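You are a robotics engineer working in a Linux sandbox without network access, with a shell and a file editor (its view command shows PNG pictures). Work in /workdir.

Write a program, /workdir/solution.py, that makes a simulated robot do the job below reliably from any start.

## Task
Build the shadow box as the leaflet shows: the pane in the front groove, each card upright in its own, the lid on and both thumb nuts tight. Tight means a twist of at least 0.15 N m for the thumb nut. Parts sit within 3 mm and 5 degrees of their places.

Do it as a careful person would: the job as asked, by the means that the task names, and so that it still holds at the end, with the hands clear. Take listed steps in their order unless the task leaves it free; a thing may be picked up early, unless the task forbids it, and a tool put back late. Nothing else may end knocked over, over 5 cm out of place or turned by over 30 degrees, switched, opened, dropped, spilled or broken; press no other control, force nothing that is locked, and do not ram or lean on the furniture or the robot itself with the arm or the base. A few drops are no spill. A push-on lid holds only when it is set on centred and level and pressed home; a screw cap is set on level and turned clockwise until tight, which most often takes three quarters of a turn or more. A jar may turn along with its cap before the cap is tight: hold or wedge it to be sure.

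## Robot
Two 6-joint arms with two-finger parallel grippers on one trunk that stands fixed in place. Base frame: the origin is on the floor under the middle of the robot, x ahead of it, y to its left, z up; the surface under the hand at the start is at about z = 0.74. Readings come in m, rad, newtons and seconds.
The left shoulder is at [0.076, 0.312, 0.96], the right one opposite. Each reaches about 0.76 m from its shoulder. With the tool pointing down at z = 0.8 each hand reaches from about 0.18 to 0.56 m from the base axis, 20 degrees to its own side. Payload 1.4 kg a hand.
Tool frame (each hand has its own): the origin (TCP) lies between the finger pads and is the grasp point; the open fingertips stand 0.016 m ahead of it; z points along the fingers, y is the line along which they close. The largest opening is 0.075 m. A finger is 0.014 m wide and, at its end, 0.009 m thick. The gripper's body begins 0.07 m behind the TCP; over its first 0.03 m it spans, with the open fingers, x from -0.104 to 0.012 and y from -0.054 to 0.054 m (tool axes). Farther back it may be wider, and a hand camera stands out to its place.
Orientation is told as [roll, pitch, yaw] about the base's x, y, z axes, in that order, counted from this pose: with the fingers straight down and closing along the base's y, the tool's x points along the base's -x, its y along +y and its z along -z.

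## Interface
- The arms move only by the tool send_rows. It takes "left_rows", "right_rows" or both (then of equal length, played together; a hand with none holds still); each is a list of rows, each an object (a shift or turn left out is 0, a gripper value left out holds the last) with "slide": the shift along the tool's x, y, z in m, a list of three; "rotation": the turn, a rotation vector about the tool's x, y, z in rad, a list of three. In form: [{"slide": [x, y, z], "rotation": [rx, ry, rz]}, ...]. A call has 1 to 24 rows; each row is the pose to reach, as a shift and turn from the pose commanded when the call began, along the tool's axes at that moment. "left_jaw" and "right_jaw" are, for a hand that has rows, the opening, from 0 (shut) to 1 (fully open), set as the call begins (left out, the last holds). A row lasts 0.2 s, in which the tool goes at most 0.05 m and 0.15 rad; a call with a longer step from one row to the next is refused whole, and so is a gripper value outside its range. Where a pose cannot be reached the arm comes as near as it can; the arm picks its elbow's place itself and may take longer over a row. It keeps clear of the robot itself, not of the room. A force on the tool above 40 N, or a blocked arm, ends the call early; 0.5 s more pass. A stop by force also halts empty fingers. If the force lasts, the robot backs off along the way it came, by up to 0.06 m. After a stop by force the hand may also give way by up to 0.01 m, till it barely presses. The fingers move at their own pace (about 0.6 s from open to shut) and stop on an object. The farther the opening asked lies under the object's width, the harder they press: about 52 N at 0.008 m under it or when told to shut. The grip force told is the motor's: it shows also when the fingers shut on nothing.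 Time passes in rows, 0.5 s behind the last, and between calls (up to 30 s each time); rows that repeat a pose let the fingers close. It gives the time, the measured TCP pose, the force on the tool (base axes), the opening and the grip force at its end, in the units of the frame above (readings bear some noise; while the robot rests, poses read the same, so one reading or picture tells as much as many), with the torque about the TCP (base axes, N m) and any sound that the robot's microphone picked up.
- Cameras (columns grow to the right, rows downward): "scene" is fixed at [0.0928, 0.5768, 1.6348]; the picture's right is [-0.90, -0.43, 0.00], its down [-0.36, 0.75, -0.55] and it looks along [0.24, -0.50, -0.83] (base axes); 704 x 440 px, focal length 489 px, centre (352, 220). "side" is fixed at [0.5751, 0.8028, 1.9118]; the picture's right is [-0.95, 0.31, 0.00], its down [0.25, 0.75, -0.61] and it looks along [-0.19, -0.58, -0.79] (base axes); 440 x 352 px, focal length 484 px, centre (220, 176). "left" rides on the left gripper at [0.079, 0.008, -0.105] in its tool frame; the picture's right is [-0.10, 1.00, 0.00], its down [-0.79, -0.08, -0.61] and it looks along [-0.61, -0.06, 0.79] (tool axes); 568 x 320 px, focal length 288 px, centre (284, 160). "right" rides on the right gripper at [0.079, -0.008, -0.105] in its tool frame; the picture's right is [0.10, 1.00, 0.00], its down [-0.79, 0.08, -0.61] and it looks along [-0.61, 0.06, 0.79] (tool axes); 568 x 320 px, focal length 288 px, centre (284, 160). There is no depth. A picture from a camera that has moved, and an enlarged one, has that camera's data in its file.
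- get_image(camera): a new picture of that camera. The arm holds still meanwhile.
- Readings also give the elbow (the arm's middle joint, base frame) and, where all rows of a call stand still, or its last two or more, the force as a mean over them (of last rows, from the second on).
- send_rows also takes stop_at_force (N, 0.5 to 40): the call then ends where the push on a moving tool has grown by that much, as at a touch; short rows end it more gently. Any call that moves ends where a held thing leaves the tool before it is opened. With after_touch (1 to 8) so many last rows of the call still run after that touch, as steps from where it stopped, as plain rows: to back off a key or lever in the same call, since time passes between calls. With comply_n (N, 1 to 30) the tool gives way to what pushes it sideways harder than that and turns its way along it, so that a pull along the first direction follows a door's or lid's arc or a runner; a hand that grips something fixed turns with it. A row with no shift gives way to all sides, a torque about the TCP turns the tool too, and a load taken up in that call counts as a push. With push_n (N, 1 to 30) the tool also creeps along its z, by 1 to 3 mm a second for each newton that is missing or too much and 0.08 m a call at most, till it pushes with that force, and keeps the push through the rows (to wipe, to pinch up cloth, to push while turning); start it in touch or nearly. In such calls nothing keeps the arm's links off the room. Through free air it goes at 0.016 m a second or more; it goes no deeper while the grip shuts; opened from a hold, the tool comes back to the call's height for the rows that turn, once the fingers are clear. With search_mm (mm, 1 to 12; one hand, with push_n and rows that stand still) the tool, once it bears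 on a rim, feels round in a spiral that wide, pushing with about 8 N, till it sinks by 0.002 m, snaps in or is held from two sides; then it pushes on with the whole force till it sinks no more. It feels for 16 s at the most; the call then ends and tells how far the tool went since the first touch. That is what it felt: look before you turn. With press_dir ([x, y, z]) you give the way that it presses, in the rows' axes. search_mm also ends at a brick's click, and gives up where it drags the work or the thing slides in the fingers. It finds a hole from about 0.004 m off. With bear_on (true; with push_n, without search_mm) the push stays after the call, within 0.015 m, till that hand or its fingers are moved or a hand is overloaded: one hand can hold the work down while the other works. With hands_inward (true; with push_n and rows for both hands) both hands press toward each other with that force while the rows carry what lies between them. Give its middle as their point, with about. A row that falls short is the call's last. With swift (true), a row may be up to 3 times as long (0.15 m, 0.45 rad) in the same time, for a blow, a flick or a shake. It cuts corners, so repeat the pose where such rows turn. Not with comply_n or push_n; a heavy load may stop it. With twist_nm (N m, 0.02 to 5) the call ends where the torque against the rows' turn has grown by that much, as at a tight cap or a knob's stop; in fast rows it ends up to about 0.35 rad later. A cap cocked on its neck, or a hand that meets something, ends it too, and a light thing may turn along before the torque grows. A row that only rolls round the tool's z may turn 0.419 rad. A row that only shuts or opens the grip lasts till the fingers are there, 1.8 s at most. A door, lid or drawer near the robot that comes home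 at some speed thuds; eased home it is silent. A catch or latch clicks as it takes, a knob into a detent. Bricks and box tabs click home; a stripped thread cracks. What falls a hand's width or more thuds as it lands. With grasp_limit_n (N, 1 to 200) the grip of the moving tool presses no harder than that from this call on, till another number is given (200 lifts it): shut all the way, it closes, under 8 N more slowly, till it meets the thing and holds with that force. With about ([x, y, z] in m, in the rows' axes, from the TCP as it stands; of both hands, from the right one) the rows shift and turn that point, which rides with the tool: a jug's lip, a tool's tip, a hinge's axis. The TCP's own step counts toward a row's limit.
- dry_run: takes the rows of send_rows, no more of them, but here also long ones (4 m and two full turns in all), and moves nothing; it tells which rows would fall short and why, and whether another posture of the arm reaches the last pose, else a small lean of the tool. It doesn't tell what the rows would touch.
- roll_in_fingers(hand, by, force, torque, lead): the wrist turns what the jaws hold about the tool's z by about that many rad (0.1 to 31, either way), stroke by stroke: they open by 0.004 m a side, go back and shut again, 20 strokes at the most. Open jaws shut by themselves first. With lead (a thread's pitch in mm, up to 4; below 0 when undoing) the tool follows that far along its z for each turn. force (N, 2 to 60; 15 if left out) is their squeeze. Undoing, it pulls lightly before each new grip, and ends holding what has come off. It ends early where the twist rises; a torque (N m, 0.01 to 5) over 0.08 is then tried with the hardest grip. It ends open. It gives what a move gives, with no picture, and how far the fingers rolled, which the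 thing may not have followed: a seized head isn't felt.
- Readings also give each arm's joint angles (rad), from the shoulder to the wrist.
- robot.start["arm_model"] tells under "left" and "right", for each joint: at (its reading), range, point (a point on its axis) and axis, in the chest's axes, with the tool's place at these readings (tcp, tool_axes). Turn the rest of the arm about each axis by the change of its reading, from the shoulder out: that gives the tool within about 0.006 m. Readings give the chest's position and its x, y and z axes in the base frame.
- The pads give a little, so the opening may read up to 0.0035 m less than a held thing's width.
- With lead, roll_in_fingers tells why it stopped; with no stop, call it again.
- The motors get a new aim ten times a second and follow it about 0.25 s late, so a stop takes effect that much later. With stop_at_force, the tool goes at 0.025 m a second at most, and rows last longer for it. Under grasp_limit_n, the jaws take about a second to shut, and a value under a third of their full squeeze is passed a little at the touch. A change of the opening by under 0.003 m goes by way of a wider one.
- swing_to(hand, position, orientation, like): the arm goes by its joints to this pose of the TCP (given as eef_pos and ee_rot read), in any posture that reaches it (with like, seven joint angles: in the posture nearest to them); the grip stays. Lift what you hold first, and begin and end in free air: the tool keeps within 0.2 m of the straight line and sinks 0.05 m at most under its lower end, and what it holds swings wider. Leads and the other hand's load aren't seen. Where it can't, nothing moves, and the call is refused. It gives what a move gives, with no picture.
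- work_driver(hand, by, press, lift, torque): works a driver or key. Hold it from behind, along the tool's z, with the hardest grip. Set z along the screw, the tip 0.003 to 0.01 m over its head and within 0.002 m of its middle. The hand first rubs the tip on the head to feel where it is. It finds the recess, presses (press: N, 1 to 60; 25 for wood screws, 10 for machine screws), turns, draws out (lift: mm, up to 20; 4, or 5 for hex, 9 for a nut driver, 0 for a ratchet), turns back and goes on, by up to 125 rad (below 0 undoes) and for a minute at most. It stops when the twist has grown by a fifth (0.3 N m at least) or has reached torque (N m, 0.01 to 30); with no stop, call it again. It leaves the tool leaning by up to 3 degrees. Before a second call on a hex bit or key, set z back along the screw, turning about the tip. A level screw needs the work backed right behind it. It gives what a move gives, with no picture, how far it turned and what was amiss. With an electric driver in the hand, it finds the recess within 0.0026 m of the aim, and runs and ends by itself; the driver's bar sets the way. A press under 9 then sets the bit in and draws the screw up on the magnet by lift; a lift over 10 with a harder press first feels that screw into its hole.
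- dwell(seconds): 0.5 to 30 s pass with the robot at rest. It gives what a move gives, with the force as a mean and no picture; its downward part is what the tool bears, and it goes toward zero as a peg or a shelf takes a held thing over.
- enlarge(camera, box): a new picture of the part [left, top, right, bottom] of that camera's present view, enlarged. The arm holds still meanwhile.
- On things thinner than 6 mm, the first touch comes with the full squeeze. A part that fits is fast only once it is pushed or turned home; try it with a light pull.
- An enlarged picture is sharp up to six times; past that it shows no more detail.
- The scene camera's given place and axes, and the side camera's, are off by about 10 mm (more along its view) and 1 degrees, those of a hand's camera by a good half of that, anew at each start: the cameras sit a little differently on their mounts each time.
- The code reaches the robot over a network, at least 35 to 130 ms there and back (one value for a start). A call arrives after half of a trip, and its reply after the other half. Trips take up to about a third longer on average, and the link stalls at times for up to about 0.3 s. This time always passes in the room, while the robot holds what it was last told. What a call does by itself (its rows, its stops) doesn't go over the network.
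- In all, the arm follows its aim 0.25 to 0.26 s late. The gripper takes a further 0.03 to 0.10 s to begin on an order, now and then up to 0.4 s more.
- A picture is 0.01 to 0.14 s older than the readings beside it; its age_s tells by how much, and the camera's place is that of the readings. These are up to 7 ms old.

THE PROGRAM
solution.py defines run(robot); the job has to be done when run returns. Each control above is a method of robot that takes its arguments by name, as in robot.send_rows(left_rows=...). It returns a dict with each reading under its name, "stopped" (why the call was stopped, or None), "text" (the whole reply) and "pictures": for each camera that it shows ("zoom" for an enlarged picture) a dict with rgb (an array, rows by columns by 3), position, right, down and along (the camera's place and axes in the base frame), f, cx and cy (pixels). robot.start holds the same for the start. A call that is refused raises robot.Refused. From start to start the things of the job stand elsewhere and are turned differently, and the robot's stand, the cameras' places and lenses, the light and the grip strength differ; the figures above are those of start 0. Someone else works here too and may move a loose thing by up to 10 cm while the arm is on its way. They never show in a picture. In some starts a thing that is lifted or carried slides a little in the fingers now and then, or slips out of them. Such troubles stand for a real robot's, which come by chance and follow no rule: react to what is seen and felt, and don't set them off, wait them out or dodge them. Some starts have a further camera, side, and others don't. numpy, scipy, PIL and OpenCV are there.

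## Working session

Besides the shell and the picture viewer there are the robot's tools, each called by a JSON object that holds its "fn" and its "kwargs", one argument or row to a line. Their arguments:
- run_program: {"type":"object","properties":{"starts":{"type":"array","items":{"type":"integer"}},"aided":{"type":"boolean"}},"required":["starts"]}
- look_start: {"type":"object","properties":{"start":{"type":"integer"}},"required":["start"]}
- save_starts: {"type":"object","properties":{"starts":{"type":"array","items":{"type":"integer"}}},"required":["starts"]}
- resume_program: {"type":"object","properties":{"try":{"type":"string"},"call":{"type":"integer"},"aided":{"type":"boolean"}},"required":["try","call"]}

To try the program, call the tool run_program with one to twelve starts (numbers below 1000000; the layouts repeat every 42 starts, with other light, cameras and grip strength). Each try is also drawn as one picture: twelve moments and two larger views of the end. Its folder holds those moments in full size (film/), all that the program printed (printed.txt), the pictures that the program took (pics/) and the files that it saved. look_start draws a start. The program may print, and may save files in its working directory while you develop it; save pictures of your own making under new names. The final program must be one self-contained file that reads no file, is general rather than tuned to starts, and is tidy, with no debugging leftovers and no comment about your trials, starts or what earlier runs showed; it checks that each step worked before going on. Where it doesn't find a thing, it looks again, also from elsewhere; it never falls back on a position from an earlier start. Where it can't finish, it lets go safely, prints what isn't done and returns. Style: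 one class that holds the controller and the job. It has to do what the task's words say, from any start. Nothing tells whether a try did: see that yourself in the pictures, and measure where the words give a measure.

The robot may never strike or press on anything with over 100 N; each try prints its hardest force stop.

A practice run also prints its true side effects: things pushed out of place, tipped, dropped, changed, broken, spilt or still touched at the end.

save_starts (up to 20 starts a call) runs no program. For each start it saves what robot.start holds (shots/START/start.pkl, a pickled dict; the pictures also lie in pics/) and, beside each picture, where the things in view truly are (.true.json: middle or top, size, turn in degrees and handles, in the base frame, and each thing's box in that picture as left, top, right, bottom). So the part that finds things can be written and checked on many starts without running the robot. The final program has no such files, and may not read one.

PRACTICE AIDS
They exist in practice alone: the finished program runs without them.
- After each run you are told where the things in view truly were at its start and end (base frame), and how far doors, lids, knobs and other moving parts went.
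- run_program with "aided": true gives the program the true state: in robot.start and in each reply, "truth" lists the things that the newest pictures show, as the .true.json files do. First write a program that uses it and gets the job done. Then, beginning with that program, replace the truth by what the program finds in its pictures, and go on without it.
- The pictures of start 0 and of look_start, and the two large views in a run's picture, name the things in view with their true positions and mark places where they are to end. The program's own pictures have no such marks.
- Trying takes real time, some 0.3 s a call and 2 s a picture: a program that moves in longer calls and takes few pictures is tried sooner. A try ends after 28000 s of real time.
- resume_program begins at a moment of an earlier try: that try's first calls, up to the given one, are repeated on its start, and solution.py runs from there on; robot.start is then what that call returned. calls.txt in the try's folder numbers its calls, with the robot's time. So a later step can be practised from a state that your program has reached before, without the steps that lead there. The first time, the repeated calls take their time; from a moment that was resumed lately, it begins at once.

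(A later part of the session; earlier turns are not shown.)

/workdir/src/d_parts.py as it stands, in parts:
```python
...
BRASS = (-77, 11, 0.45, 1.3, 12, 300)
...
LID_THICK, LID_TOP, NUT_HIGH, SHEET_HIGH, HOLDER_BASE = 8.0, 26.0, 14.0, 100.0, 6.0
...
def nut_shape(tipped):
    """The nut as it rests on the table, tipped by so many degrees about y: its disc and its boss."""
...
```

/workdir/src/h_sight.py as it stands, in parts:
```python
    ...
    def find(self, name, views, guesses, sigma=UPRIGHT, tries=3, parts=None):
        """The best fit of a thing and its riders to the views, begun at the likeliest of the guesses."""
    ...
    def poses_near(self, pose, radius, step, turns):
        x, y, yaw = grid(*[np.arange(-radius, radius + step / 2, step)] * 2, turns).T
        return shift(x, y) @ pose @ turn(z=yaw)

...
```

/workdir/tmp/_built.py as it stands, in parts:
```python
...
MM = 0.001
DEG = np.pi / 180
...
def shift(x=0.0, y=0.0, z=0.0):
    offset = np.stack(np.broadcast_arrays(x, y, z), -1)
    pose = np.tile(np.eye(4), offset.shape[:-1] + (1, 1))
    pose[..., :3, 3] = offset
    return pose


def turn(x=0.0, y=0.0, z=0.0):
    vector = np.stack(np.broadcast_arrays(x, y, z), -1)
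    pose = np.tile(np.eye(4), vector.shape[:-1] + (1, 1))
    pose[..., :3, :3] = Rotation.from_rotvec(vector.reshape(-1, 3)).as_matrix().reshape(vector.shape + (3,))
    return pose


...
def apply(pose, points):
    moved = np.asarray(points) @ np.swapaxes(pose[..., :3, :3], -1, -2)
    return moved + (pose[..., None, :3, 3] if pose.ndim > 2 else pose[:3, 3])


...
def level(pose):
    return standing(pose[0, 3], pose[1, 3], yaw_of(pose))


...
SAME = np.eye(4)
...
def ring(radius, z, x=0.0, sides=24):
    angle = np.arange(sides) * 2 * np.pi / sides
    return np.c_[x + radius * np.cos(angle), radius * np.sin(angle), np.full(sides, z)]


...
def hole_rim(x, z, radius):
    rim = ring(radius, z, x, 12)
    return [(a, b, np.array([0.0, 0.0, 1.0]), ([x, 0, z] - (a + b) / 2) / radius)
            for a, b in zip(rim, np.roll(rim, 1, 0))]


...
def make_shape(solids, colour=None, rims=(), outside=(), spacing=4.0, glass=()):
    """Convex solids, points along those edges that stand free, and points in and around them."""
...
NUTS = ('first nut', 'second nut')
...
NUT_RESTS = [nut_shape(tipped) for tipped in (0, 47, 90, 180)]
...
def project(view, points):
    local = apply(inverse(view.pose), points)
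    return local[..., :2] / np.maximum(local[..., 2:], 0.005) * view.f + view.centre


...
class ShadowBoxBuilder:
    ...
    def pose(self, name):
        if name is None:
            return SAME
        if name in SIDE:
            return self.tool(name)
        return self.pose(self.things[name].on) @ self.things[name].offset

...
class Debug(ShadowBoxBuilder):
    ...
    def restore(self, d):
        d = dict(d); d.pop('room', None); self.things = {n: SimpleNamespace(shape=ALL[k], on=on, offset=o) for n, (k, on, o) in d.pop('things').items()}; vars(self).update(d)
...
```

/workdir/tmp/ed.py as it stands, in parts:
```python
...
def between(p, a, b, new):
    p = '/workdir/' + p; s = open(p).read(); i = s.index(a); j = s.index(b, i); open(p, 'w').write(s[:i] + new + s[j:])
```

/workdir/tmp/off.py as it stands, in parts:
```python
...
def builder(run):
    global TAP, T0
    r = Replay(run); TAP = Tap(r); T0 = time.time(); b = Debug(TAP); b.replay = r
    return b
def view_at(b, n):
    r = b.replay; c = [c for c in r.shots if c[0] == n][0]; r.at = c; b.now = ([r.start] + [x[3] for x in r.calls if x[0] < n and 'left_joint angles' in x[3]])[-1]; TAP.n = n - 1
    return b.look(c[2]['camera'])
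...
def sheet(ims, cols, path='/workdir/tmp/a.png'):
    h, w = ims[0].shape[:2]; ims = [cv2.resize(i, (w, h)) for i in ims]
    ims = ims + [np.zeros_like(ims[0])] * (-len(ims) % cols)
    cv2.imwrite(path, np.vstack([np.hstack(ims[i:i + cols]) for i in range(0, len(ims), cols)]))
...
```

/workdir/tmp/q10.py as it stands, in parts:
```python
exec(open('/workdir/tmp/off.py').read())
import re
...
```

{"fn": "run_program", "kwargs": {
  "starts": [546,549,552,555,558,561],
  "aided": true
}}

```text
start 546: the program ran to its end; ended at 316 s after 153 calls; force stops 0; side effects: none; picture: runs/059_start546/film.png
truly, at the start (base frame, m): box frame middle [0.474, 0.015, 0.808], turned 128.0 degrees; front pane middle [0.363, -0.226, 0.796], turned -91.0 degrees; snow card middle [0.453, 0.22, 0.796], turned -87.0 degrees; fir card middle [0.411, -0.227, 0.796], turned -91.0 degrees; village card middle [0.405, 0.217, 0.796], turned -87.0 degrees; hill card middle [0.459, -0.228, 0.796], turned -91.0 degrees; mountain card middle [0.501, 0.223, 0.796], turned -87.0 degrees; sky card middle [0.507, -0.229, 0.796], turned -91.0 degrees; backing card middle [0.549, 0.225, 0.796], turned -87.0 degrees; frame lid middle [0.288, 0.184, 0.753], turned -95.0 degrees; thumb nut middle [0.337, -0.088, 0.747], turned 95.0 degrees; thumb nut middle [0.305, -0.281, 0.747], turned -4.0 degrees; ribbon reel middle [0.335, 0.555, 0.749], turned -80.0 degrees; card holder middle [0.435, -0.228, 0.754], turned -91.0 degrees; red mailer right inner wall middle [0.343, 0.685, 0.741], turned to -0.0 degrees (shut 90.0, open 0.0); red mailer right wall top middle [0.343, 0.715, 0.741], turned to -0.0 degrees (shut 90.0, open 0.0)
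truly, at the end (base frame, m): box frame middle [0.474, 0.015, 0.808], turned 128.0 degrees; front pane middle [0.363, -0.226, 0.796], turned -91.0 degrees; snow card middle [0.453, 0.22, 0.796], turned -87.0 degrees; fir card middle [0.411, -0.227, 0.796], turned -91.0 degrees; village card middle [0.405, 0.217, 0.796], turned -87.0 degrees; hill card middle [0.459, -0.228, 0.796], turned -91.0 degrees; mountain card middle [0.501, 0.223, 0.796], turned -87.0 degrees; sky card middle [0.507, -0.229, 0.796], turned -91.0 degrees; backing card middle [0.549, 0.225, 0.796], turned -87.0 degrees; frame lid middle [0.288, 0.184, 0.753], turned -95.0 degrees; thumb nut middle [0.259, -0.068, 0.747], turned 105.0 degrees; thumb nut middle [0.26, -0.266, 0.747], turned 13.0 degrees; card holder middle [0.435, -0.228, 0.754], turned -91.0 degrees; card holder middle [0.477, 0.221, 0.754], turned -87.0 degrees
truly, parts that move: red mailer right inner wall turns from 90 (shut) to 0 (open) degrees: -0 at the start, -0 to -0 on the way, -0 at the end; red mailer right wall top turns from 90 (shut) to 0 (open) degrees: -0 at the start, -0 to -0 on the way, -0 at the end

start 549: the program ran to its end; ended at 252 s after 126 calls; force stops 0; side effects: none; picture: runs/059_start549/film.png
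truly, at the start (base frame, m): box frame middle [0.556, -0.142, 0.808], turned -8.0 degrees; front pane middle [0.412, -0.344, 0.796], turned -106.0 degrees; snow card middle [0.488, 0.087, 0.796], turned -86.0 degrees; fir card middle [0.458, -0.357, 0.796], turned -106.0 degrees; village card middle [0.44, 0.083, 0.796], turned -86.0 degrees; hill card middle [0.504, -0.371, 0.796], turned -106.0 degrees; mountain card middle [0.536, 0.09, 0.796], turned -86.0 degrees; sky card middle [0.55, -0.384, 0.796], turned -106.0 degrees; backing card middle [0.584, 0.093, 0.796], turned -86.0 degrees; frame lid middle [0.339, 0.089, 0.753], turned -91.0 degrees; thumb nut middle [0.372, -0.177, 0.747], turned 91.0 degrees; thumb nut middle [0.35, -0.292, 0.747], turned 100.0 degrees; ribbon reel middle [0.385, 0.455, 0.749], turned -80.0 degrees; red mailer right inner wall middle [0.393, 0.585, 0.741], turned to -0.0 degrees (shut 90.0, open 0.0); red mailer right wall top middle [0.393, 0.615, 0.741], turned to -0.0 degrees (shut 90.0, open 0.0); red mailer right front ear middle [0.315, 0.655, 0.741], turned to -0.0 degrees (shut 90.0, open 0.0)
truly, at the end (base frame, m): box frame middle [0.556, -0.142, 0.808], turned -8.0 degrees; front pane middle [0.412, -0.344, 0.796], turned -106.0 degrees; snow card middle [0.488, 0.087, 0.796], turned -86.0 degrees; fir card middle [0.458, -0.357, 0.796], turned -106.0 degrees; village card middle [0.44, 0.083, 0.796], turned -86.0 degrees; hill card middle [0.504, -0.371, 0.796], turned -106.0 degrees; mountain card middle [0.536, 0.09, 0.796], turned -86.0 degrees; sky card middle [0.55, -0.384, 0.796], turned -106.0 degrees; backing card middle [0.584, 0.093, 0.796], turned -86.0 degrees; frame lid middle [0.339, 0.089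, 0.753], turned -91.0 degrees; thumb nut middle [0.355, -0.178, 0.747], turned -33.0 degrees; thumb nut middle [0.317, -0.341, 0.747], turned -79.0 degrees; card holder middle [0.481, -0.364, 0.754], turned -106.0 degrees
truly, parts that move: red mailer right inner wall turns from 90 (shut) to 0 (open) degrees: -0 at the start, -0 to -0 on the way, -0 at the end; red mailer right wall top turns from 90 (shut) to 0 (open) degrees: -0 at the start, -0 to -0 on the way, -0 at the end; red mailer right front ear turns from 90 (shut) to 0 (open) degrees: -0 at the start, -0 to -0 on the way, -0 at the end

start 552: the program ran to its end; ended at 305 s after 156 calls; force stops 0; side effects: none; picture: runs/059_start552/film.png
truly, at the start (base frame, m): box frame middle [0.373, -0.029, 0.808], turned -172.0 degrees; front pane middle [0.402, -0.25, 0.796], turned -82.0 degrees; snow card middle [0.521, 0.164, 0.796], turned -55.0 degrees; fir card middle [0.449, -0.243, 0.796], turned -82.0 degrees; village card middle [0.482, 0.136, 0.796], turned -55.0 degrees; hill card middle [0.497, -0.237, 0.796], turned -82.0 degrees; mountain card middle [0.561, 0.191, 0.796], turned -55.0 degrees; sky card middle [0.544, -0.23, 0.796], turned -82.0 degrees; backing card middle [0.6, 0.219, 0.796], turned -55.0 degrees; frame lid middle [0.318, 0.153, 0.753], turned -93.0 degrees; thumb nut middle [0.284, -0.171, 0.747], turned 110.0 degrees; thumb nut middle [0.338, -0.199, 0.747], turned 77.0 degrees; ribbon reel middle [0.335, 0.505, 0.749], turned -80.0 degrees; red mailer right inner wall middle [0.343, 0.635, 0.741], turned to -0.0 degrees (shut 90.0, open 0.0); red mailer right wall top middle [0.343, 0.665, 0.741], turned to -0.0 degrees (shut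 90.0, open 0.0); red mailer right front ear middle [0.265, 0.704, 0.741], turned to -0.0 degrees (shut 90.0, open 0.0)
truly, at the end (base frame, m): box frame middle [0.373, -0.029, 0.808], turned -172.0 degrees; front pane middle [0.402, -0.25, 0.796], turned -82.0 degrees; snow card middle [0.521, 0.164, 0.796], turned -55.0 degrees; fir card middle [0.449, -0.243, 0.796], turned -82.0 degrees; village card middle [0.482, 0.136, 0.796], turned -55.0 degrees; hill card middle [0.497, -0.237, 0.796], turned -82.0 degrees; mountain card middle [0.561, 0.191, 0.796], turned -55.0 degrees; sky card middle [0.544, -0.23, 0.796], turned -82.0 degrees; backing card middle [0.6, 0.219, 0.796], turned -55.0 degrees; frame lid middle [0.318, 0.153, 0.753], turned -93.0 degrees; thumb nut middle [0.293, -0.276, 0.75], turned -28.0 degrees; thumb nut middle [0.375, -0.391, 0.747], turned -111.0 degrees; card holder middle [0.473, -0.24, 0.754], turned -82.0 degrees; shadow box leaflet middle [0.695, -0.157, 0.873], turned -89.0 degrees; ribbon reel middle [0.335, 0.505, 0.749], turned -80.0 degrees; card holder middle [0.541, 0.177, 0.754], turned -55.0 degrees
truly, parts that move: red mailer right inner wall turns from 90 (shut) to 0 (open) degrees: -0 at the start, -0 to -0 on the way, -0 at the end; red mailer right wall top turns from 90 (shut) to 0 (open) degrees: -0 at the start, -0 to -0 on the way, -0 at the end; red mailer right front ear turns from 90 (shut) to 0 (open) degrees: -0 at the start, -0 to -0 on the way, -0 at the end

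start 555: the program ran to its end; ended at 238 s after 117 calls; force stops 0; side effects: none; picture: runs/059_start555/film.png
truly, at the start (base frame, m): box frame middle [0.363, -0.102, 0.808], turned 6.0 degrees; front pane middle [0.436, -0.293, 0.796], turned -113.0 degrees; snow card middle [0.502, 0.087, 0.796], turned -62.0 degrees; fir card middle [0.48, -0.312, 0.796], turned -113.0 degrees; village card middle [0.459, 0.064, 0.796], turned -62.0 degrees; hill card middle [0.525, -0.33, 0.796], turned -113.0 degrees; mountain card middle [0.544, 0.109, 0.796], turned -62.0 degrees; sky card middle [0.569, -0.349, 0.796], turned -113.0 degrees; backing card middle [0.586, 0.132, 0.796], turned -62.0 degrees; frame lid middle [0.339, 0.139, 0.753], turned 91.0 degrees; thumb nut middle [0.344, -0.25, 0.747], turned 107.0 degrees; thumb nut middle [0.289, -0.243, 0.747], turned -73.0 degrees; card holder middle [0.523, 0.098, 0.754], turned -62.0 degrees; card holder middle [0.502, -0.321, 0.754], turned -113.0 degrees
truly, at the end (base frame, m): box frame middle [0.363, -0.102, 0.808], turned 6.0 degrees; front pane middle [0.436, -0.293, 0.796], turned -113.0 degrees; snow card middle [0.502, 0.087, 0.796], turned -62.0 degrees; fir card middle [0.48, -0.312, 0.796], turned -113.0 degrees; village card middle [0.459, 0.064, 0.796], turned -62.0 degrees; hill card middle [0.525, -0.33, 0.796], turned -113.0 degrees; mountain card middle [0.544, 0.109, 0.796], turned -62.0 degrees; sky card middle [0.569, -0.349, 0.796], turned -113.0 degrees; backing card middle [0.586, 0.132, 0.796], turned -62.0 degrees; frame lid middle [0.339, 0.139, 0.753], turned 91.0 degrees; thumb nut middle [0.333, 0.307, 0.747], turned 64.0 degrees; thumb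 nut middle [0.307, -0.32, 0.747], turned 81.0 degrees; card holder middle [0.502, -0.321, 0.754], turned -113.0 degrees; card holder middle [0.523, 0.098, 0.754], turned -62.0 degrees; ribbon reel middle [0.385, 0.505, 0.749], turned -80.0 degrees
truly, parts that move: red mailer right inner wall turns from 90 (shut) to 0 (open) degrees: -0 at the start, -0 to -0 on the way, -0 at the end; red mailer right wall top turns from 90 (shut) to 0 (open) degrees: -0 at the start, -0 to -0 on the way, -0 at the end

start 558: the program ran to its end; ended at 189 s after 93 calls; force stops 0; side effects: none; picture: runs/059_start558/film.png
truly, at the start (base frame, m): box frame middle [0.318, -0.064, 0.808], turned -8.0 degrees; front pane middle [0.317, -0.261, 0.796], turned -92.0 degrees; snow card middle [0.406, 0.118, 0.796], turned -115.0 degrees; fir card middle [0.365, -0.263, 0.796], turned -92.0 degrees; village card middle [0.362, 0.138, 0.796], turned -115.0 degrees; hill card middle [0.413, -0.264, 0.796], turned -92.0 degrees; mountain card middle [0.449, 0.098, 0.796], turned -115.0 degrees; sky card middle [0.461, -0.265, 0.796], turned -92.0 degrees; backing card middle [0.493, 0.078, 0.796], turned -115.0 degrees; frame lid middle [0.239, 0.22, 0.753], turned -91.0 degrees; thumb nut middle [0.182, -0.187, 0.747], turned 84.0 degrees; thumb nut middle [0.255, -0.252, 0.747], turned 119.0 degrees; card holder middle [0.428, 0.108, 0.754], turned -115.0 degrees; card holder middle [0.389, -0.263, 0.754], turned -92.0 degrees; shadow box leaflet middle [0.701, -0.132, 0.873], turned -96.0 degrees
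truly, at the end (base frame, m): box frame middle [0.318, -0.064, 0.808], turned -8.0 degrees; front pane middle [0.317, -0.261, 0.796], turned -92.0 degrees; snow card middle [0.406, 0.118, 0.796], turned -115.0 degrees; fir card middle [0.365, -0.263, 0.796], turned -92.0 degrees; village card middle [0.362, 0.138, 0.796], turned -115.0 degrees; hill card middle [0.413, -0.264, 0.796], turned -92.0 degrees; mountain card middle [0.449, 0.098, 0.796], turned -115.0 degrees; sky card middle [0.461, -0.265, 0.796], turned -92.0 degrees; backing card middle [0.493, 0.078, 0.796], turned -115.0 degrees; frame lid middle [0.239, 0.22, 0.753], turned -91.0 degrees; thumb nut middle [0.182, -0.187, 0.747], turned 84.0 degrees; thumb nut middle [0.413, 0.276, 0.747], turned -178.0 degrees; card holder middle [0.428, 0.108, 0.754], turned -115.0 degrees
Traceback (most recent call last):
  File "solution.py", line 2099, in run
    main(b)
    ~~~~^^^
  File "solution.py", line 2121, in main
    b.put(c, b.pose(c), shape=NUT_RESTS[-1]); tumble(b, c, 0.04)
                                              ~~~~~~^^^^^^^^^^^^
  File "solution.py", line 2111, in tumble
    hand, grip, target = b.plan_turn(name)
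                         ~~~~~~~~~~~^^^^^^
  File "solution.py", line 1440, in plan_turn
    raise Stuck(f'the {name} lies tipped over out of reach')
<run_path>.Stuck: the second nut lies tipped over out of reach

start 561: the program ran to its end; ended at 118 s after 56 calls; force stops 0; side effects: sb nut on the floor; picture: runs/059_start561/film.png
truly, at the start (base frame, m): box frame middle [0.441, -0.037, 0.808], turned -5.0 degrees; front pane middle [0.484, -0.225, 0.796], turned -118.0 degrees; snow card middle [0.49, 0.177, 0.796], turned -83.0 degrees; fir card middle [0.526, -0.247, 0.796], turned -118.0 degrees; village card middle [0.442, 0.171, 0.796], turned -83.0 degrees; hill card middle [0.569, -0.269, 0.796], turned -118.0 degrees; mountain card middle [0.537, 0.183, 0.796], turned -83.0 degrees; sky card middle [0.611, -0.292, 0.796], turned -118.0 degrees; backing card middle [0.585, 0.189, 0.796], turned -83.0 degrees; frame lid middle [0.338, 0.205, 0.753], turned -93.0 degrees; thumb nut middle [0.292, -0.17, 0.747], turned 74.0 degrees; thumb nut middle [0.37, -0.314, 0.747], turned -38.0 degrees; ribbon reel middle [0.385, 0.505, 0.749], turned -80.0 degrees; red mailer right inner wall middle [0.393, 0.635, 0.741], turned to -0.0 degrees (shut 90.0, open 0.0); red mailer right wall top middle [0.393, 0.665, 0.741], turned to -0.0 degrees (shut 90.0, open 0.0); red mailer right front ear middle [0.315, 0.705, 0.741], turned to -0.0 degrees (shut 90.0, open 0.0)
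truly, at the end (base frame, m): box frame middle [0.441, -0.037, 0.808], turned -5.0 degrees; front pane middle [0.484, -0.225, 0.796], turned -118.0 degrees; snow card middle [0.49, 0.177, 0.796], turned -83.0 degrees; fir card middle [0.526, -0.247, 0.796], turned -118.0 degrees; village card middle [0.442, 0.171, 0.796], turned -83.0 degrees; hill card middle [0.569, -0.269, 0.796], turned -118.0 degrees; mountain card middle [0.537, 0.183, 0.796], turned -83.0 degrees; sky card middle [0.611, -0.292, 0.796], turned -118.0 degrees; backing card middle [0.585, 0.189, 0.796], turned -83.0 degrees; frame lid middle [0.338, 0.205, 0.753], turned -93.0 degrees; thumb nut middle [0.37, -0.314, 0.747], turned -38.0 degrees; card holder middle [0.548, -0.258, 0.754], turned -118.0 degrees; card holder middle [0.514, 0.18, 0.754], turned -83.0 degrees
truly, parts that move: red mailer right inner wall turns from 90 (shut) to 0 (open) degrees: -0 at the start, -0 to -0 on the way, -0 at the end; red mailer right wall top turns from 90 (shut) to 0 (open) degrees: -0 at the start, -0 to -0 on the way, -0 at the end; red mailer right front ear turns from 90 (shut) to 0 (open) degrees: -0 at the start, -0 to -0 on the way, -0 at the end
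.py", line 2020, in slide
    t0 = self.tool(hand); r = super().slide(hand, goal, *a, **kw)
                              ~~~~~~~~~~~~~^^^^^^^^^^^^^^^^^^^^^^
  File "solution.py", line 898, in slide
    return self.play(hand, self.paced(hand, path, step), **options)
           ~~~~~~~~~^^^^^^^^^^^^^^^^^^^^^^^^^^^^^^^^^^^^^^^^^^^^^^^
  File "solution.py", line 2069, in play
    try: return super().play(hand, *a, **kw)
                ~~~~~~~~~~~~^^^^^^^^^^^^^^^^
  File "solution.py", line 868, in play
    raise Slipped(hand, name)
<run_path>.Slipped: the first nut slipped out of the right hand
```

```bash
cd /workdir && for s in 546 549 552 555 558 561; do echo "== $s"; grep -E "TUMBLE|RECOVER|REST|GRASP|grasped|SLIP|DONE|!|FAILED" runs/059_start$s/log.txt | cut -c1-130 | sed 's/ \+/ /g' | tail -42; done
```

```text
== 546
 45 60s TUMBLE first nut right [0.261 -0.093 0.752]
 45 60s GRASP first nut right [-3 6 19] tilt 30
 52 108s grasped True w 22.7
 63 125s REST 0 yaw 10 err [0.8 -4.7 2.5] -49.4 tilt 0
 67 132s REST 0 yaw -81 err [-0.7 -4.3 2.6] 40.2 tilt 0
 67 132s TUMBLE first nut right [0.262 -0.091 0.751]
 67 132s GRASP first nut right [6 0 21] tilt 30
 72 147s grasped True w 24.7
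 78 158s RECOVER first nut
 82 163s REST 0 yaw 79 err [-5.4 -17.7 -3.0] 12.4 tilt 47
 88 172s REST 1 yaw 30 err [-3.5 -5.3 3.6] -36.9 tilt 47
 92 184s REST 1 yaw 35 err [-0.6 -2.4 2.5] -32.2 tilt 47
 92 184s GRASP first nut right [-0 0 25] tilt -0
 97 199s grasped True w 23.0
108 214s REST 0 yaw 112 err [2.5 -5.3 3.2] 6.5 tilt 0
112 222s REST 0 yaw 142 err [1.3 -4.6 2.6] 37.3 tilt 0
112 222s TUMBLE second nut right [0.261 -0.243 0.751]
112 222s GRASP second nut right [-2 -3 21] tilt 15
118 242s grasped True w 23.0
125 257s RECOVER second nut
129 264s REST 3 yaw 65 err [-3.4 -2.8 -0.5] -83.9 tilt 180
133 270s REST 3 yaw -100 err [-2.8 -3.5 -0.4] -69.4 tilt 180
133 270s GRASP second nut right [6 0 19] tilt 30
138 286s grasped True w 22.7
149 309s REST 0 yaw 153 err [-4.6 -2.7 -0.0] -40.5 tilt 0
153 316s REST 0 yaw -88 err [-5.2 -3.6 0.1] 79.1 tilt 0
153 316s DONE
== 549
 45 58s TUMBLE first nut right [0.351 -0.183 0.752]
 45 58s GRASP first nut right [-1 6 19] tilt 30
 51 105s grasped True w 23.1
 61 120s REST 0 yaw -102 err [1.2 3.2 1.0] 22.6 tilt 0
 65 128s REST 0 yaw -27 err [0.3 4.3 1.0] -81.6 tilt 0
 65 128s TUMBLE first nut right [0.352 -0.181 0.751]
 65 128s GRASP first nut right [6 0 21] tilt 30
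 70 143s grasped True w 24.3
 77 155s RECOVER first nut
 81 160s REST 0 yaw 124 err [0.7 3.7 1.1] -23.3 tilt 0
 85 167s REST 0 yaw -146 err [1.1 5.0 0.8] 67.4 tilt 0
 85 167s TUMBLE second nut right [0.321 -0.333 0.752]
 85 167s GRASP second nut right [-3 -6 19] tilt 30
 91 187s grasped True w 22.8
 98 201s RECOVER second nut
102 206s REST 2 yaw -105 err [2.7 2.8 1.4] -89.9 tilt 90
106 213s REST 2 yaw -104 err [1.9 1.8 1.4] -89.0 tilt 90
106 213s GRASP second nut right [9 -0 22] tilt -42
111 228s grasped True w 22.6
122 245s REST 0 yaw 35 err [1.7 3.4 0.9] -65.7 tilt 0
126 251s REST 0 yaw -70 err [2.2 5.2 1.2] 8.8 tilt 0
126 251s DONE
== 552
 45 60s TUMBLE first nut right [0.286 -0.273 0.752]
 45 60s GRASP first nut right [-4 -8 18] tilt -42
 50 105s grasped True w 24.5
 61 125s REST 3 yaw -140 err [4.1 -13.9 0.0] 33.3 tilt 0
 67 136s REST 0 yaw -36 err [-1.8 -4.8 0.8] -42.5 tilt 0
 71 146s REST 0 yaw 160 err [-2.0 -5.5 0.5] -27.3 tilt 0
 71 146s TUMBLE first nut right [0.293 -0.286 0.745]
 71 146s GRASP first nut right [-0 0 22] tilt -0
 76 160s grasped True w 22.7
 84 172s RECOVER first nut
 88 177s REST 0 yaw -16 err [-0.4 -4.7 -4.3] 11.7 tilt 47
 92 184s REST 0 yaw -77 err [-0.9 -2.8 -4.3] -49.1 tilt 47
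 92 184s TUMBLE second nut right [0.342 -0.400 0.752]
 92 184s GRASP second nut right [-8 -3 18] tilt -42
 97 199s grasped True w 22.6
105 213s RECOVER second nut
109 218s REST 2 yaw 13 err [-3.6 -6.4 0.5] 89.5 tilt 90
113 225s REST 2 yaw -166 err [1.2 -5.1 1.0] 89.6 tilt 90
113 225s GRASP second nut right [9 -0 22] tilt -42
118 240s grasped True w 22.8
130 257s REST 3 yaw -149 
134 263s REST 3 yaw -74 
134 263s GRASP second nut right [-7 -6 18] tilt -42
139 279s grasped True w 22.8
152 297s REST 0 yaw 122 err [-4.0 -7.7 -0.1] 53.1 tilt 0
156 304s REST 0 yaw -104 err [-4.3 -9.1 0.2] 7.3 tilt 0
156 304s DONE
== 555
 45 60s TUMBLE first nut left [0.342 0.290 0.752]
 45 60s GRASP first nut left [-8 3 18] tilt -42
 54 115s grasped True w 24.1
 66 136s REST 0 yaw -84 err [2.6 -6.7 0.2] 15.8 tilt 0
 70 142s REST 0 yaw -129 err [1.7 -6.4 -0.3] -29.1 tilt 0
 70 142s TUMBLE first nut left [0.327 0.296 0.751]
 70 142s GRASP first nut left [6 0 21] tilt 30
 77 158s grasped True w 22.9
 84 169s RECOVER first nut
 88 174s REST 0 yaw 131 err [4.1 -6.3 -1.3] 67.0 tilt 0
 92 180s REST 0 yaw 176 err [3.4 -5.9 -1.7] -68.1 tilt 0
 92 180s TUMBLE second nut right [0.294 -0.333 0.752]
 92 180s GRASP second nut right [-1 -6 19] tilt 30
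 97 198s grasped True w 23.0
103 212s RECOVER second nut
107 218s REST 3 yaw 153 err [-12.2 -14.9 0.0] 72.1 tilt 0
113 228s REST 0 yaw 32 err [-6.8 -5.7 -1.1] -48.6 tilt 0
117 238s REST 0 yaw 2 err [-7.8 -7.2 1.4] -78.5 tilt 0
117 238s DONE
== 558
 46 61s TUMBLE first nut left [0.373 0.293 0.752]
 46 61s GRASP first nut left [-4 8 18] tilt -42
 55 118s grasped True w 24.6
 69 143s REST 0 yaw -92 err [-15.7 7.1 -0.8] 76.3 tilt 0
 73 150s REST 0 yaw 176 err [-16.2 6.7 -1.4] -15.7 tilt 0
 73 150s TUMBLE first nut left [0.388 0.287 0.751]
 73 150s GRASP first nut left [6 0 21] tilt 30
 78 164s grasped True w 22.5
 85 176s RECOVER first nut
 89 181s REST 0 yaw -154 err [-14.2 7.1 -2.7] 23.7 tilt 0
 93 188s REST 0 yaw -152 err [-15.2 7.7 -3.0] 26.3 tilt 0
 b.put(c, b.pose(c), shape=NUT_RESTS[-1]); tumble(b, c, 0.04)
== 561
 45 59s TUMBLE first nut right [0.294 -0.197 0.752]
 45 59s GRASP first nut right [-3 6 19] tilt 30
 51 107s grasped True w 24.5
 55 118s ! send_rows | heard: thud stopped in row 1 (right hand): the held thing left the tool; the commanded pose is now the 
 55 118s SLIPPED ['first nut']
 b.put(a, b.pose(a), shape=NUT_RESTS[-1]); tumble(b, a, 0)
```

```bash
cd /tmp/w && cat > /tmp/t2.py <<'EOF'
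exec(open('/workdir/tmp/off.py').read())
ims = []
for s in (546, 549, 552, 555, 558):
    b = builder(f'/workdir/runs/059_start{s}'); r = b.replay
    print(s, len(r.shots), len(r.pics))
    for i, c in enumerate(r.shots):
        if c[1] != 'enlarge': continue
        k = max(k for k in r.states if k <= c[0]); b.restore(r.states[k])
        later = [x for x in r.states if x > c[0]]
        truth = [t for t in c[3].get('truth', []) if t['name'] == 'thumb nut']
        if not truth: continue
        name = min(NUTS, key=lambda n: min(np.linalg.norm(b.pose(n)[:3, 3] - t['centre']) for t in truth))
        t = min(truth, key=lambda t: np.linalg.norm(b.pose(name)[:3, 3] - t['centre']))
        if np.linalg.norm(b.pose(name)[:2, 3] - t['centre'][:2]) > 0.02: continue
        out = []
        for n in (r.shots[i - 1][0], c[0]):
            v = view_at(b, n)
            place = ShadowBoxBuilder.find(b, name, [v], b.poses_near(level(b.pose(name)), 0.03, 0.004, (0,)), parts=[(NUT_RESTS[0], SAME)]).pose
            near = b.poses_near(level(place), 8 * MM, 2 * MM, np.arange(0, 360, 15) * DEG)
            fits = [ShadowBoxBuilder.find(b, name, [v], near, tries=12, parts=[(sh, SAME)]) for sh in NUT_RESTS]
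            out.append(' '.join(f'{f.share:.2f}/{f.count:3.0f}' for f in fits))
        px = project(v, apply(fits[0].pose, [[0, 0, .008]]))[0].astype(int); im = np.clip(v.image, 0, 255).astype(np.uint8)[:, :, ::-1]
        crop = cv2.resize(cv2.getRectSubPix(im, (110, 110), tuple(map(float, px))), (165, 165)); cv2.putText(crop, f"{s}:{c[0]} {t['tilt']}", (2, 12), 0, .45, (255, 255, 255)); ims.append(crop)
        print(s, c[0], f"tilt {t['tilt']:3}", f'f {v.f:.0f} d {np.linalg.norm(v.pose[:3, 3] - place[:3, 3]):.2f} slant {np.degrees(np.arccos((v.pose[2, 3] - .747) / np.linalg.norm(v.pose[:3, 3] - place[:3, 3]))):.0f} |', ' | '.join(out))
sheet(ims, 8)
EOF
python /tmp/t2.py 2>&1 | cut -c1-150 | tail -60
```

```text
546 42 42
546 63 tilt   0 f 740 d 0.26 slant 48 | 0.68/ 65 0.55/ 42 0.49/ 50 0.52/ 59 | 0.68/ 64 0.34/ 26 0.31/ 33 0.35/ 39
546 67 tilt   0 f 709 d 0.27 slant 46 | 0.64/ 60 0.59/ 44 0.60/ 48 0.51/ 58 | 0.69/ 62 0.38/ 29 0.46/ 36 0.34/ 39
546 82 tilt   0 f 827 d 0.19 slant 20 | 0.00/  0 0.00/  0 0.00/  0 0.00/  0 | 0.00/  0 0.00/  0 0.00/  0 0.00/  0
546 92 tilt   0 f 504 d 0.33 slant 45 | 0.74/ 68 0.54/ 41 0.64/ 54 0.55/ 66 | 0.00/  0 0.00/  0 0.00/  0 0.00/  0
546 108 tilt   0 f 833 d 0.26 slant 44 | 0.67/ 60 0.61/ 46 0.52/ 53 0.47/ 53 | 0.69/ 62 0.37/ 28 0.36/ 37 0.18/ 20
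546 112 tilt   0 f 644 d 0.27 slant 45 | 0.67/ 61 0.62/ 46 0.61/ 49 0.51/ 56 | 0.66/ 59 0.42/ 33 0.40/ 41 0.24/ 27
546 129 tilt   0 f 507 d 0.30 slant 43 | 0.75/ 48 0.74/ 22 0.50/ 31 0.61/ 45 | 0.00/  0 0.00/  0 0.00/  0 0.00/  0
546 133 tilt   0 f 614 d 0.30 slant 43 | 0.74/ 67 0.59/ 46 0.60/ 49 0.53/ 61 | 0.67/ 11 0.59/ 12 0.63/ 11 0.70/ 12
546 149 tilt   0 f 563 d 0.30 slant 43 | 0.74/ 45 0.73/ 21 0.52/ 32 0.61/ 45 | 0.00/  0 0.00/  0 0.00/  0 0.00/  0
546 153 tilt   0 f 513 d 0.33 slant 49 | 0.75/ 73 0.48/ 37 0.38/ 42 0.61/ 66 | 0.00/  0 0.00/  0 0.00/  0 0.00/  0
549 35 35
549 61 tilt   0 f 698 d 0.26 slant 57 | 0.68/ 68 0.33/ 32 0.35/ 35 0.53/ 57 | 0.74/ 74 0.25/ 25 0.25/ 27 0.37/ 39
549 65 tilt   0 f 693 d 0.26 slant 55 | 0.73/ 73 0.39/ 30 0.39/ 38 0.57/ 62 | 0.73/ 72 0.25/ 24 0.21/ 23 0.37/ 40
549 81 tilt   0 f 701 d 0.26 slant 57 | 0.75/ 75 0.39/ 31 0.40/ 40 0.55/ 61 | 0.69/ 69 0.26/ 26 0.19/ 21 0.35/ 38
549 85 tilt   0 f 758 d 0.26 slant 55 | 0.62/ 62 0.33/ 31 0.32/ 34 0.49/ 54 | 0.70/ 70 0.24/ 18 0.19/ 21 0.36/ 39
549 102 tilt   0 f 580 d 0.32 slant 48 | 0.78/ 77 0.47/ 45 0.54/ 46 0.65/ 73 | 0.00/  0 0.00/  0 0.00/  0 0.00/  0
549 106 tilt   0 f 600 d 0.33 slant 48 | 0.73/ 72 0.47/ 46 0.54/ 46 0.60/ 67 | 0.00/  0 0.00/  0 0.00/  0 0.00/  0
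549 122 tilt   0 f 512 d 0.25 slant 26 | 0.62/ 56 0.62/ 48 0.44/ 43 0.39/ 46 | 0.49/ 44 0.41/ 32 0.35/ 32 0.27/ 32
549 126 tilt   0 f 618 d 0.25 slant 26 | 0.63/ 56 0.56/ 45 0.44/ 43 0.38/ 45 | 0.45/ 40 0.36/ 28 0.31/ 30 0.23/ 27
552 42 42
552 61 tilt   0 f 485 d 0.25 slant 17 | 0.45/ 19 0.69/ 17 0.22/ 12 0.40/ 20 | 0.42/ 18 0.73/ 19 0.27/ 14 0.33/ 17
552 71 tilt   0 f 621 d 0.25 slant 30 | 0.68/ 61 0.52/ 40 0.54/ 49 0.38/ 45 | 0.52/ 47 0.34/ 26 0.31/ 28 0.23/ 27
552 88 tilt   0 f 588 d 0.26 slant 40 | 0.61/ 55 0.46/ 36 0.45/ 39 0.47/ 55 | 0.69/ 62 0.41/ 33 0.38/ 32 0.45/ 53
552 92 tilt   0 f 573 d 0.26 slant 41 | 0.67/ 61 0.49/ 39 0.49/ 41 0.52/ 61 | 0.67/ 60 0.41/ 33 0.33/ 32 0.46/ 54
552 109 tilt  47 f 530 d 0.30 slant 25 | 0.31/ 28 0.50/ 46 0.40/ 38 0.23/ 27 | 0.44/ 19 0.91/ 39 0.47/ 28 0.37/ 19
552 113 tilt  47 f 539 d 0.29 slant 28 | 0.33/ 30 0.43/ 40 0.36/ 34 0.23/ 27 | 0.28/ 25 0.41/ 38 0.36/ 34 0.19/ 22
552 152 tilt   0 f 620 d 0.29 slant 21 | 0.69/ 62 0.62/ 48 0.42/ 40 0.47/ 56 | 0.45/ 41 0.44/ 34 0.30/ 28 0.28/ 33
552 156 tilt   0 f 541 d 0.29 slant 19 | 0.66/ 59 0.65/ 51 0.42/ 40 0.49/ 58 | 0.48/ 43 0.47/ 38 0.32/ 31 0.34/ 40
555 33 33
555 66 tilt   0 f 480 d 0.73 slant 72 | 0.00/  0 0.00/  0 0.00/  0 0.00/  0 | 0.00/  0 0.00/  0 0.00/  0 0.00/  0
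555 70 tilt   0 f 590 d 0.73 slant 72 | 0.00/  0 0.00/  0 0.00/  0 0.00/  0 | 0.00/  0 0.00/  0 0.00/  0 0.00/  0
555 88 tilt   0 f 722 d 0.55 slant 71 | 0.00/  0 0.00/  0 0.00/  0 0.00/  0 | 0.00/  0 0.00/  0 0.00/  0 0.00/  0
555 92 tilt   0 f 734 d 0.55 slant 71 | 0.00/  0 0.00/  0 0.00/  0 0.00/  0 | 0.00/  0 0.00/  0 0.00/  0 0.00/  0
555 107 tilt   0 f 515 d 0.74 slant 72 | 0.00/  0 0.00/  0 0.00/  0 0.00/  0 | 0.00/  0 0.00/  0 0.00/  0 0.00/  0
555 117 tilt   0 f 621 d 0.64 slant 70 | 0.00/  0 0.00/  0 0.00/  0 0.00/  0 | 0.00/  0 0.00/  0 0.00/  0 0.00/  0
558 26 26
558 69 tilt   0 f 484 d 0.57 slant 66 | 0.00/  0 0.00/  0 0.00/  0 0.00/  0 | 0.00/  0 0.00/  0 0.00/  0 0.00/  0
558 73 tilt   0 f 496 d 0.57 slant 65 | 0.00/  0 0.00/  0 0.00/  0 0.00/  0 | 0.00/  0 0.00/  0 0.00/  0 0.00/  0
558 89 tilt   0 f 568 d 0.64 slant 74 | 0.00/  0 0.00/  0 0.00/  0 0.00/  0 | 0.00/  0 0.00/  0 0.00/  0 0.00/  0
558 93 tilt   0 f 599 d 0.64 slant 74 | 0.00/  0 0.00/  0 0.00/  0 0.00/  0 | 0.00/  0 0.00/  0 0.00/  0 0.00/  0
```

View /workdir/tmp/a.png

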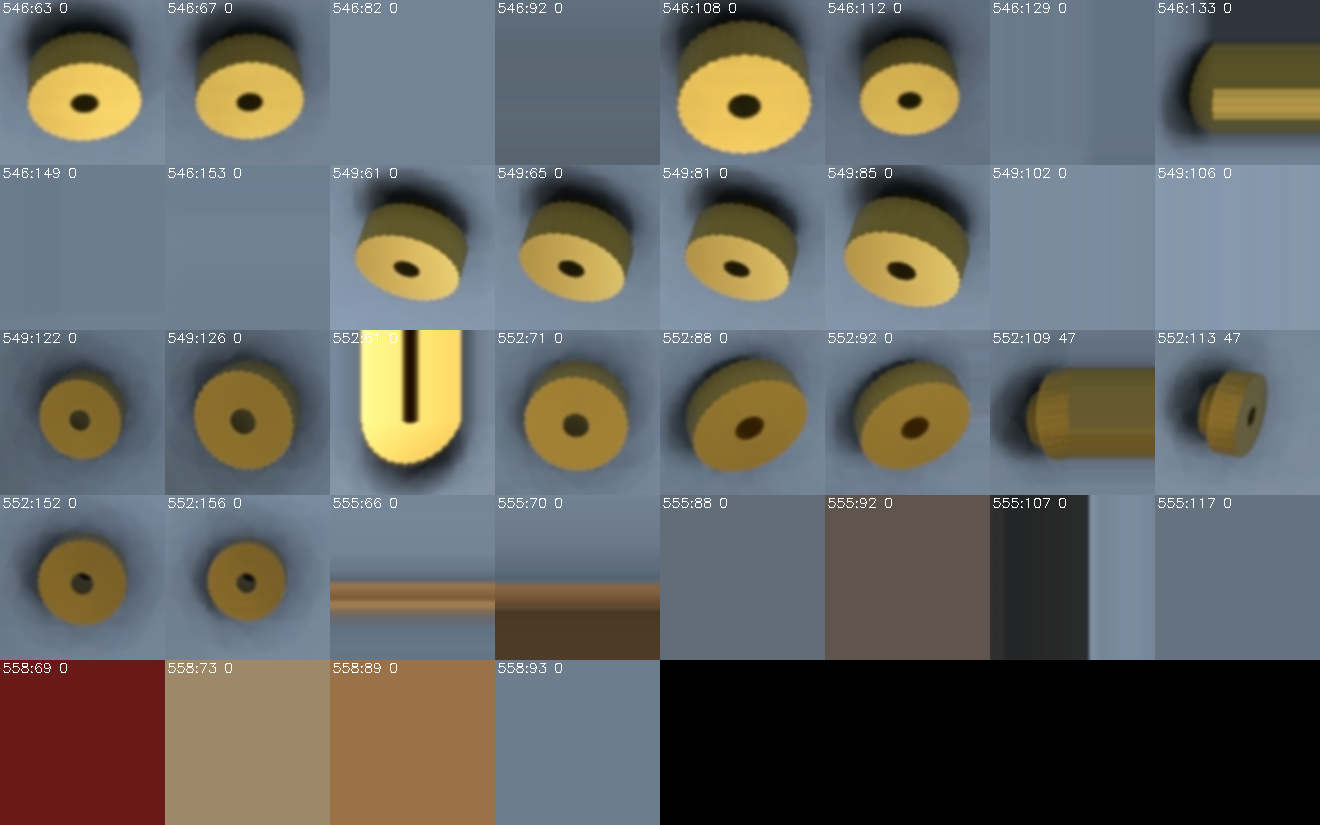

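```bash
cd /workdir && cat > /tmp/e2.py <<'EOF'
exec(open('tmp/ed.py').read())
between('src/d_parts.py', 'def nut_shape(tipped):', 'def sheet_shape', '''def nut_shape(tipped):
    """The nut as it rests on the table, tipped by so many degrees about y: its disc, its boss and its bore."""
    solids = [np.vstack([ring(12.7, 5), ring(12.7, NUT_HIGH)]), np.vstack([ring(8, 0, sides=12), ring(8, 5, sides=12)])]
    tip = turn(y=tipped * DEG)
    rest = shift(-apply(tip, solids[0])[:, 0].mean(), 0, -apply(tip, np.vstack(solids))[:, 2].min()) @ tip
    rims = [(*apply(rest, (a, b)), *apply(tip, (side * face, wall)))
            for z, side in ((NUT_HIGH, 1), (0, -1))[:1 + (tipped > 0)] for a, b, face, wall in hole_rim(0, z, 3.2)]
    return make_shape([apply(rest, solid) for solid in solids], BRASS, rims, ring(26, 7, sides=40), spacing=2.0)


''')
EOF
python /tmp/e2.py; cd /tmp/w && python - <<'EOF'
s = open('/tmp/t2.py').read()
a = s.index("        name = min(NUTS"); b = s.index("        out = []")
s = s[:a] + '''        v = view_at(b, c[0]); mid = v.size / 2
        name = min(NUTS, key=lambda n: np.linalg.norm(project(v, b.pose(n)[None, :3, 3])[0] - mid))
        t = min(truth, key=lambda t: np.linalg.norm(b.pose(name)[:3, 3] - t['centre']))
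        if np.linalg.norm(b.pose(name)[:2, 3] - t['centre'][:2]) > 0.035: continue
''' + s[b:]
s = s.replace("(546, 549, 552, 555, 558)", "eval(sys.argv[2])").replace("runs/059_start", "runs/{sys.argv[1]}_start").replace("    print(s, len(r.shots), len(r.pics))\n", "")
s = s.replace("out.append(' '.join(f'{f.share:.2f}/{f.count:3.0f}' for f in fits))", "out.append(' '.join(f'{f.share:.2f}/{f.count:3.0f}' for f in fits) + f' -> {np.argmax([f.share * f.count for f in fits])}')")
open('/tmp/t2.py', 'w').write(s)
EOF
python /tmp/t2.py 059 "(546,549,552,555,558)" 2>&1 | cut -c1-150 | tail -60
```

```text
546 63 tilt   0 f 740 d 0.26 slant 48 | 0.68/ 65 0.51/ 46 0.46/ 53 0.52/ 59 -> 0 | 0.68/ 64 0.30/ 26 0.29/ 34 0.35/ 39 -> 0
546 67 tilt   0 f 709 d 0.27 slant 46 | 0.64/ 60 0.54/ 47 0.54/ 49 0.51/ 58 -> 0 | 0.69/ 62 0.35/ 31 0.41/ 36 0.34/ 39 -> 0
546 82 tilt  47 f 827 d 0.28 slant 50 | 0.31/ 30 0.37/ 40 0.31/ 36 0.25/ 28 -> 1 | 0.16/ 15 0.25/ 27 0.23/ 25 0.17/ 19 -> 1
546 92 tilt  47 f 504 d 0.26 slant 23 | 0.24/ 22 0.40/ 42 0.28/ 29 0.19/ 23 -> 1 | 0.23/ 21 0.37/ 38 0.21/ 23 0.18/ 21 -> 1
546 108 tilt   0 f 833 d 0.26 slant 44 | 0.67/ 60 0.55/ 49 0.48/ 55 0.47/ 53 -> 0 | 0.69/ 62 0.33/ 29 0.34/ 39 0.18/ 20 -> 0
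546 112 tilt   0 f 644 d 0.27 slant 45 | 0.67/ 61 0.58/ 50 0.56/ 52 0.51/ 59 -> 0 | 0.66/ 59 0.38/ 33 0.40/ 45 0.24/ 27 -> 0
546 129 tilt 180 f 507 d 0.26 slant 33 | 0.55/ 51 0.59/ 54 0.60/ 60 0.63/ 77 -> 3 | 0.48/ 44 0.37/ 34 0.39/ 40 0.59/ 70 -> 3
546 133 tilt 180 f 614 d 0.25 slant 30 | 0.59/ 53 0.61/ 55 0.56/ 56 0.65/ 79 -> 3 | 0.41/ 38 0.38/ 34 0.36/ 36 0.56/ 68 -> 3
546 149 tilt   0 f 563 d 0.25 slant 27 | 0.59/ 53 0.48/ 44 0.42/ 43 0.37/ 43 -> 0 | 0.48/ 43 0.41/ 37 0.28/ 31 0.24/ 28 -> 0
546 153 tilt   0 f 513 d 0.25 slant 28 | 0.60/ 54 0.50/ 46 0.43/ 47 0.39/ 46 -> 0 | 0.50/ 45 0.34/ 31 0.31/ 32 0.26/ 31 -> 0
549 61 tilt   0 f 698 d 0.26 slant 57 | 0.68/ 68 0.32/ 33 0.32/ 39 0.53/ 57 -> 0 | 0.74/ 74 0.25/ 27 0.24/ 29 0.37/ 39 -> 0
549 65 tilt   0 f 693 d 0.26 slant 55 | 0.73/ 73 0.36/ 38 0.38/ 43 0.57/ 62 -> 0 | 0.73/ 72 0.27/ 23 0.20/ 24 0.37/ 40 -> 0
549 81 tilt   0 f 701 d 0.26 slant 57 | 0.75/ 75 0.39/ 35 0.39/ 43 0.55/ 61 -> 0 | 0.69/ 69 0.25/ 28 0.23/ 20 0.35/ 38 -> 0
549 85 tilt   0 f 758 d 0.26 slant 55 | 0.62/ 62 0.34/ 36 0.33/ 39 0.49/ 54 -> 0 | 0.70/ 70 0.27/ 24 0.18/ 21 0.36/ 39 -> 0
549 102 tilt  90 f 580 d 0.24 slant 27 | 0.31/ 28 0.31/ 32 0.46/ 48 0.31/ 38 -> 2 | 0.23/ 21 0.32/ 28 0.53/ 55 0.34/ 40 -> 2
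549 106 tilt  90 f 600 d 0.25 slant 27 | 0.27/ 24 0.31/ 28 0.42/ 44 0.31/ 38 -> 2 | 0.22/ 20 0.31/ 28 0.27/ 29 0.33/ 39 -> 3
549 122 tilt   0 f 512 d 0.25 slant 26 | 0.62/ 56 0.55/ 50 0.42/ 44 0.39/ 46 -> 0 | 0.49/ 44 0.45/ 40 0.32/ 33 0.27/ 32 -> 0
549 126 tilt   0 f 618 d 0.25 slant 26 | 0.63/ 56 0.52/ 47 0.43/ 45 0.38/ 46 -> 0 | 0.45/ 40 0.41/ 37 0.27/ 30 0.23/ 27 -> 0
552 61 tilt   0 f 485 d 0.26 slant 20 | 0.12/ 10 0.11/ 10 0.12/ 12 0.09/ 11 -> 2 | 0.36/ 31 0.32/ 29 0.22/ 23 0.28/ 33 -> 0
552 71 tilt   0 f 621 d 0.25 slant 30 | 0.68/ 61 0.47/ 43 0.49/ 50 0.38/ 45 -> 0 | 0.52/ 47 0.31/ 27 0.27/ 28 0.23/ 28 -> 0
552 88 tilt  47 f 588 d 0.25 slant 39 | 0.57/ 52 0.62/ 54 0.45/ 45 0.48/ 58 -> 1 | 0.41/ 37 0.55/ 49 0.29/ 30 0.32/ 39 -> 1
552 92 tilt  47 f 573 d 0.25 slant 39 | 0.57/ 51 0.63/ 56 0.43/ 43 0.49/ 59 -> 1 | 0.42/ 37 0.58/ 51 0.29/ 29 0.34/ 40 -> 1
552 109 tilt  90 f 530 d 0.28 slant 18 | 0.30/ 27 0.35/ 35 0.47/ 50 0.29/ 34 -> 2 | 0.28/ 25 0.31/ 30 0.28/ 29 0.25/ 29 -> 1
552 113 tilt  90 f 539 d 0.27 slant 18 | 0.27/ 24 0.35/ 35 0.37/ 40 0.30/ 35 -> 2 | 0.22/ 19 0.29/ 30 0.27/ 28 0.21/ 25 -> 1
552 152 tilt   0 f 620 d 0.29 slant 21 | 0.69/ 62 0.56/ 51 0.38/ 39 0.48/ 58 -> 0 | 0.45/ 41 0.38/ 35 0.27/ 29 0.28/ 34 -> 0
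552 156 tilt   0 f 541 d 0.29 slant 19 | 0.66/ 59 0.60/ 54 0.39/ 42 0.49/ 59 -> 0 | 0.48/ 43 0.42/ 39 0.29/ 31 0.34/ 41 -> 0
555 66 tilt   0 f 480 d 0.26 slant 31 | 0.63/ 57 0.51/ 46 0.53/ 54 0.39/ 47 -> 0 | 0.56/ 50 0.35/ 32 0.34/ 33 0.27/ 32 -> 0
555 70 tilt   0 f 590 d 0.26 slant 31 | 0.60/ 54 0.51/ 46 0.51/ 52 0.40/ 47 -> 0 | 0.54/ 48 0.31/ 28 0.29/ 32 0.26/ 31 -> 0
555 88 tilt   0 f 722 d 0.26 slant 46 | 0.74/ 68 0.49/ 42 0.54/ 48 0.60/ 70 -> 0 | 0.71/ 66 0.28/ 26 0.43/ 39 0.50/ 57 -> 0
555 92 tilt   0 f 734 d 0.25 slant 44 | 0.75/ 68 0.49/ 42 0.60/ 56 0.59/ 68 -> 0 | 0.69/ 64 0.26/ 24 0.43/ 40 0.48/ 55 -> 0
555 107 tilt   0 f 515 d 0.26 slant 27 | 0.06/  6 0.06/  6 0.07/  7 0.04/  5 -> 2 | 0.23/ 21 0.28/ 26 0.21/ 23 0.18/ 21 -> 1
555 117 tilt   0 f 621 d 0.25 slant 26 | 0.63/ 57 0.50/ 46 0.42/ 44 0.36/ 43 -> 0 | 0.45/ 41 0.40/ 36 0.29/ 30 0.23/ 27 -> 0
558 69 tilt   0 f 484 d 0.25 slant 18 | 0.58/ 51 0.55/ 49 0.37/ 39 0.47/ 54 -> 0 | 0.53/ 46 0.48/ 44 0.27/ 28 0.37/ 43 -> 0
558 73 tilt   0 f 496 d 0.25 slant 19 | 0.56/ 49 0.51/ 46 0.36/ 37 0.45/ 52 -> 0 | 0.50/ 44 0.46/ 42 0.26/ 28 0.35/ 41 -> 0
558 89 tilt   0 f 568 d 0.26 slant 47 | 0.68/ 63 0.42/ 36 0.47/ 43 0.58/ 67 -> 0 | 0.74/ 68 0.31/ 27 0.42/ 38 0.53/ 62 -> 0
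558 93 tilt   0 f 599 d 0.26 slant 46 | 0.74/ 66 0.46/ 38 0.49/ 45 0.60/ 68 -> 0 | 0.72/ 67 0.29/ 26 0.44/ 41 0.51/ 59 -> 0
```

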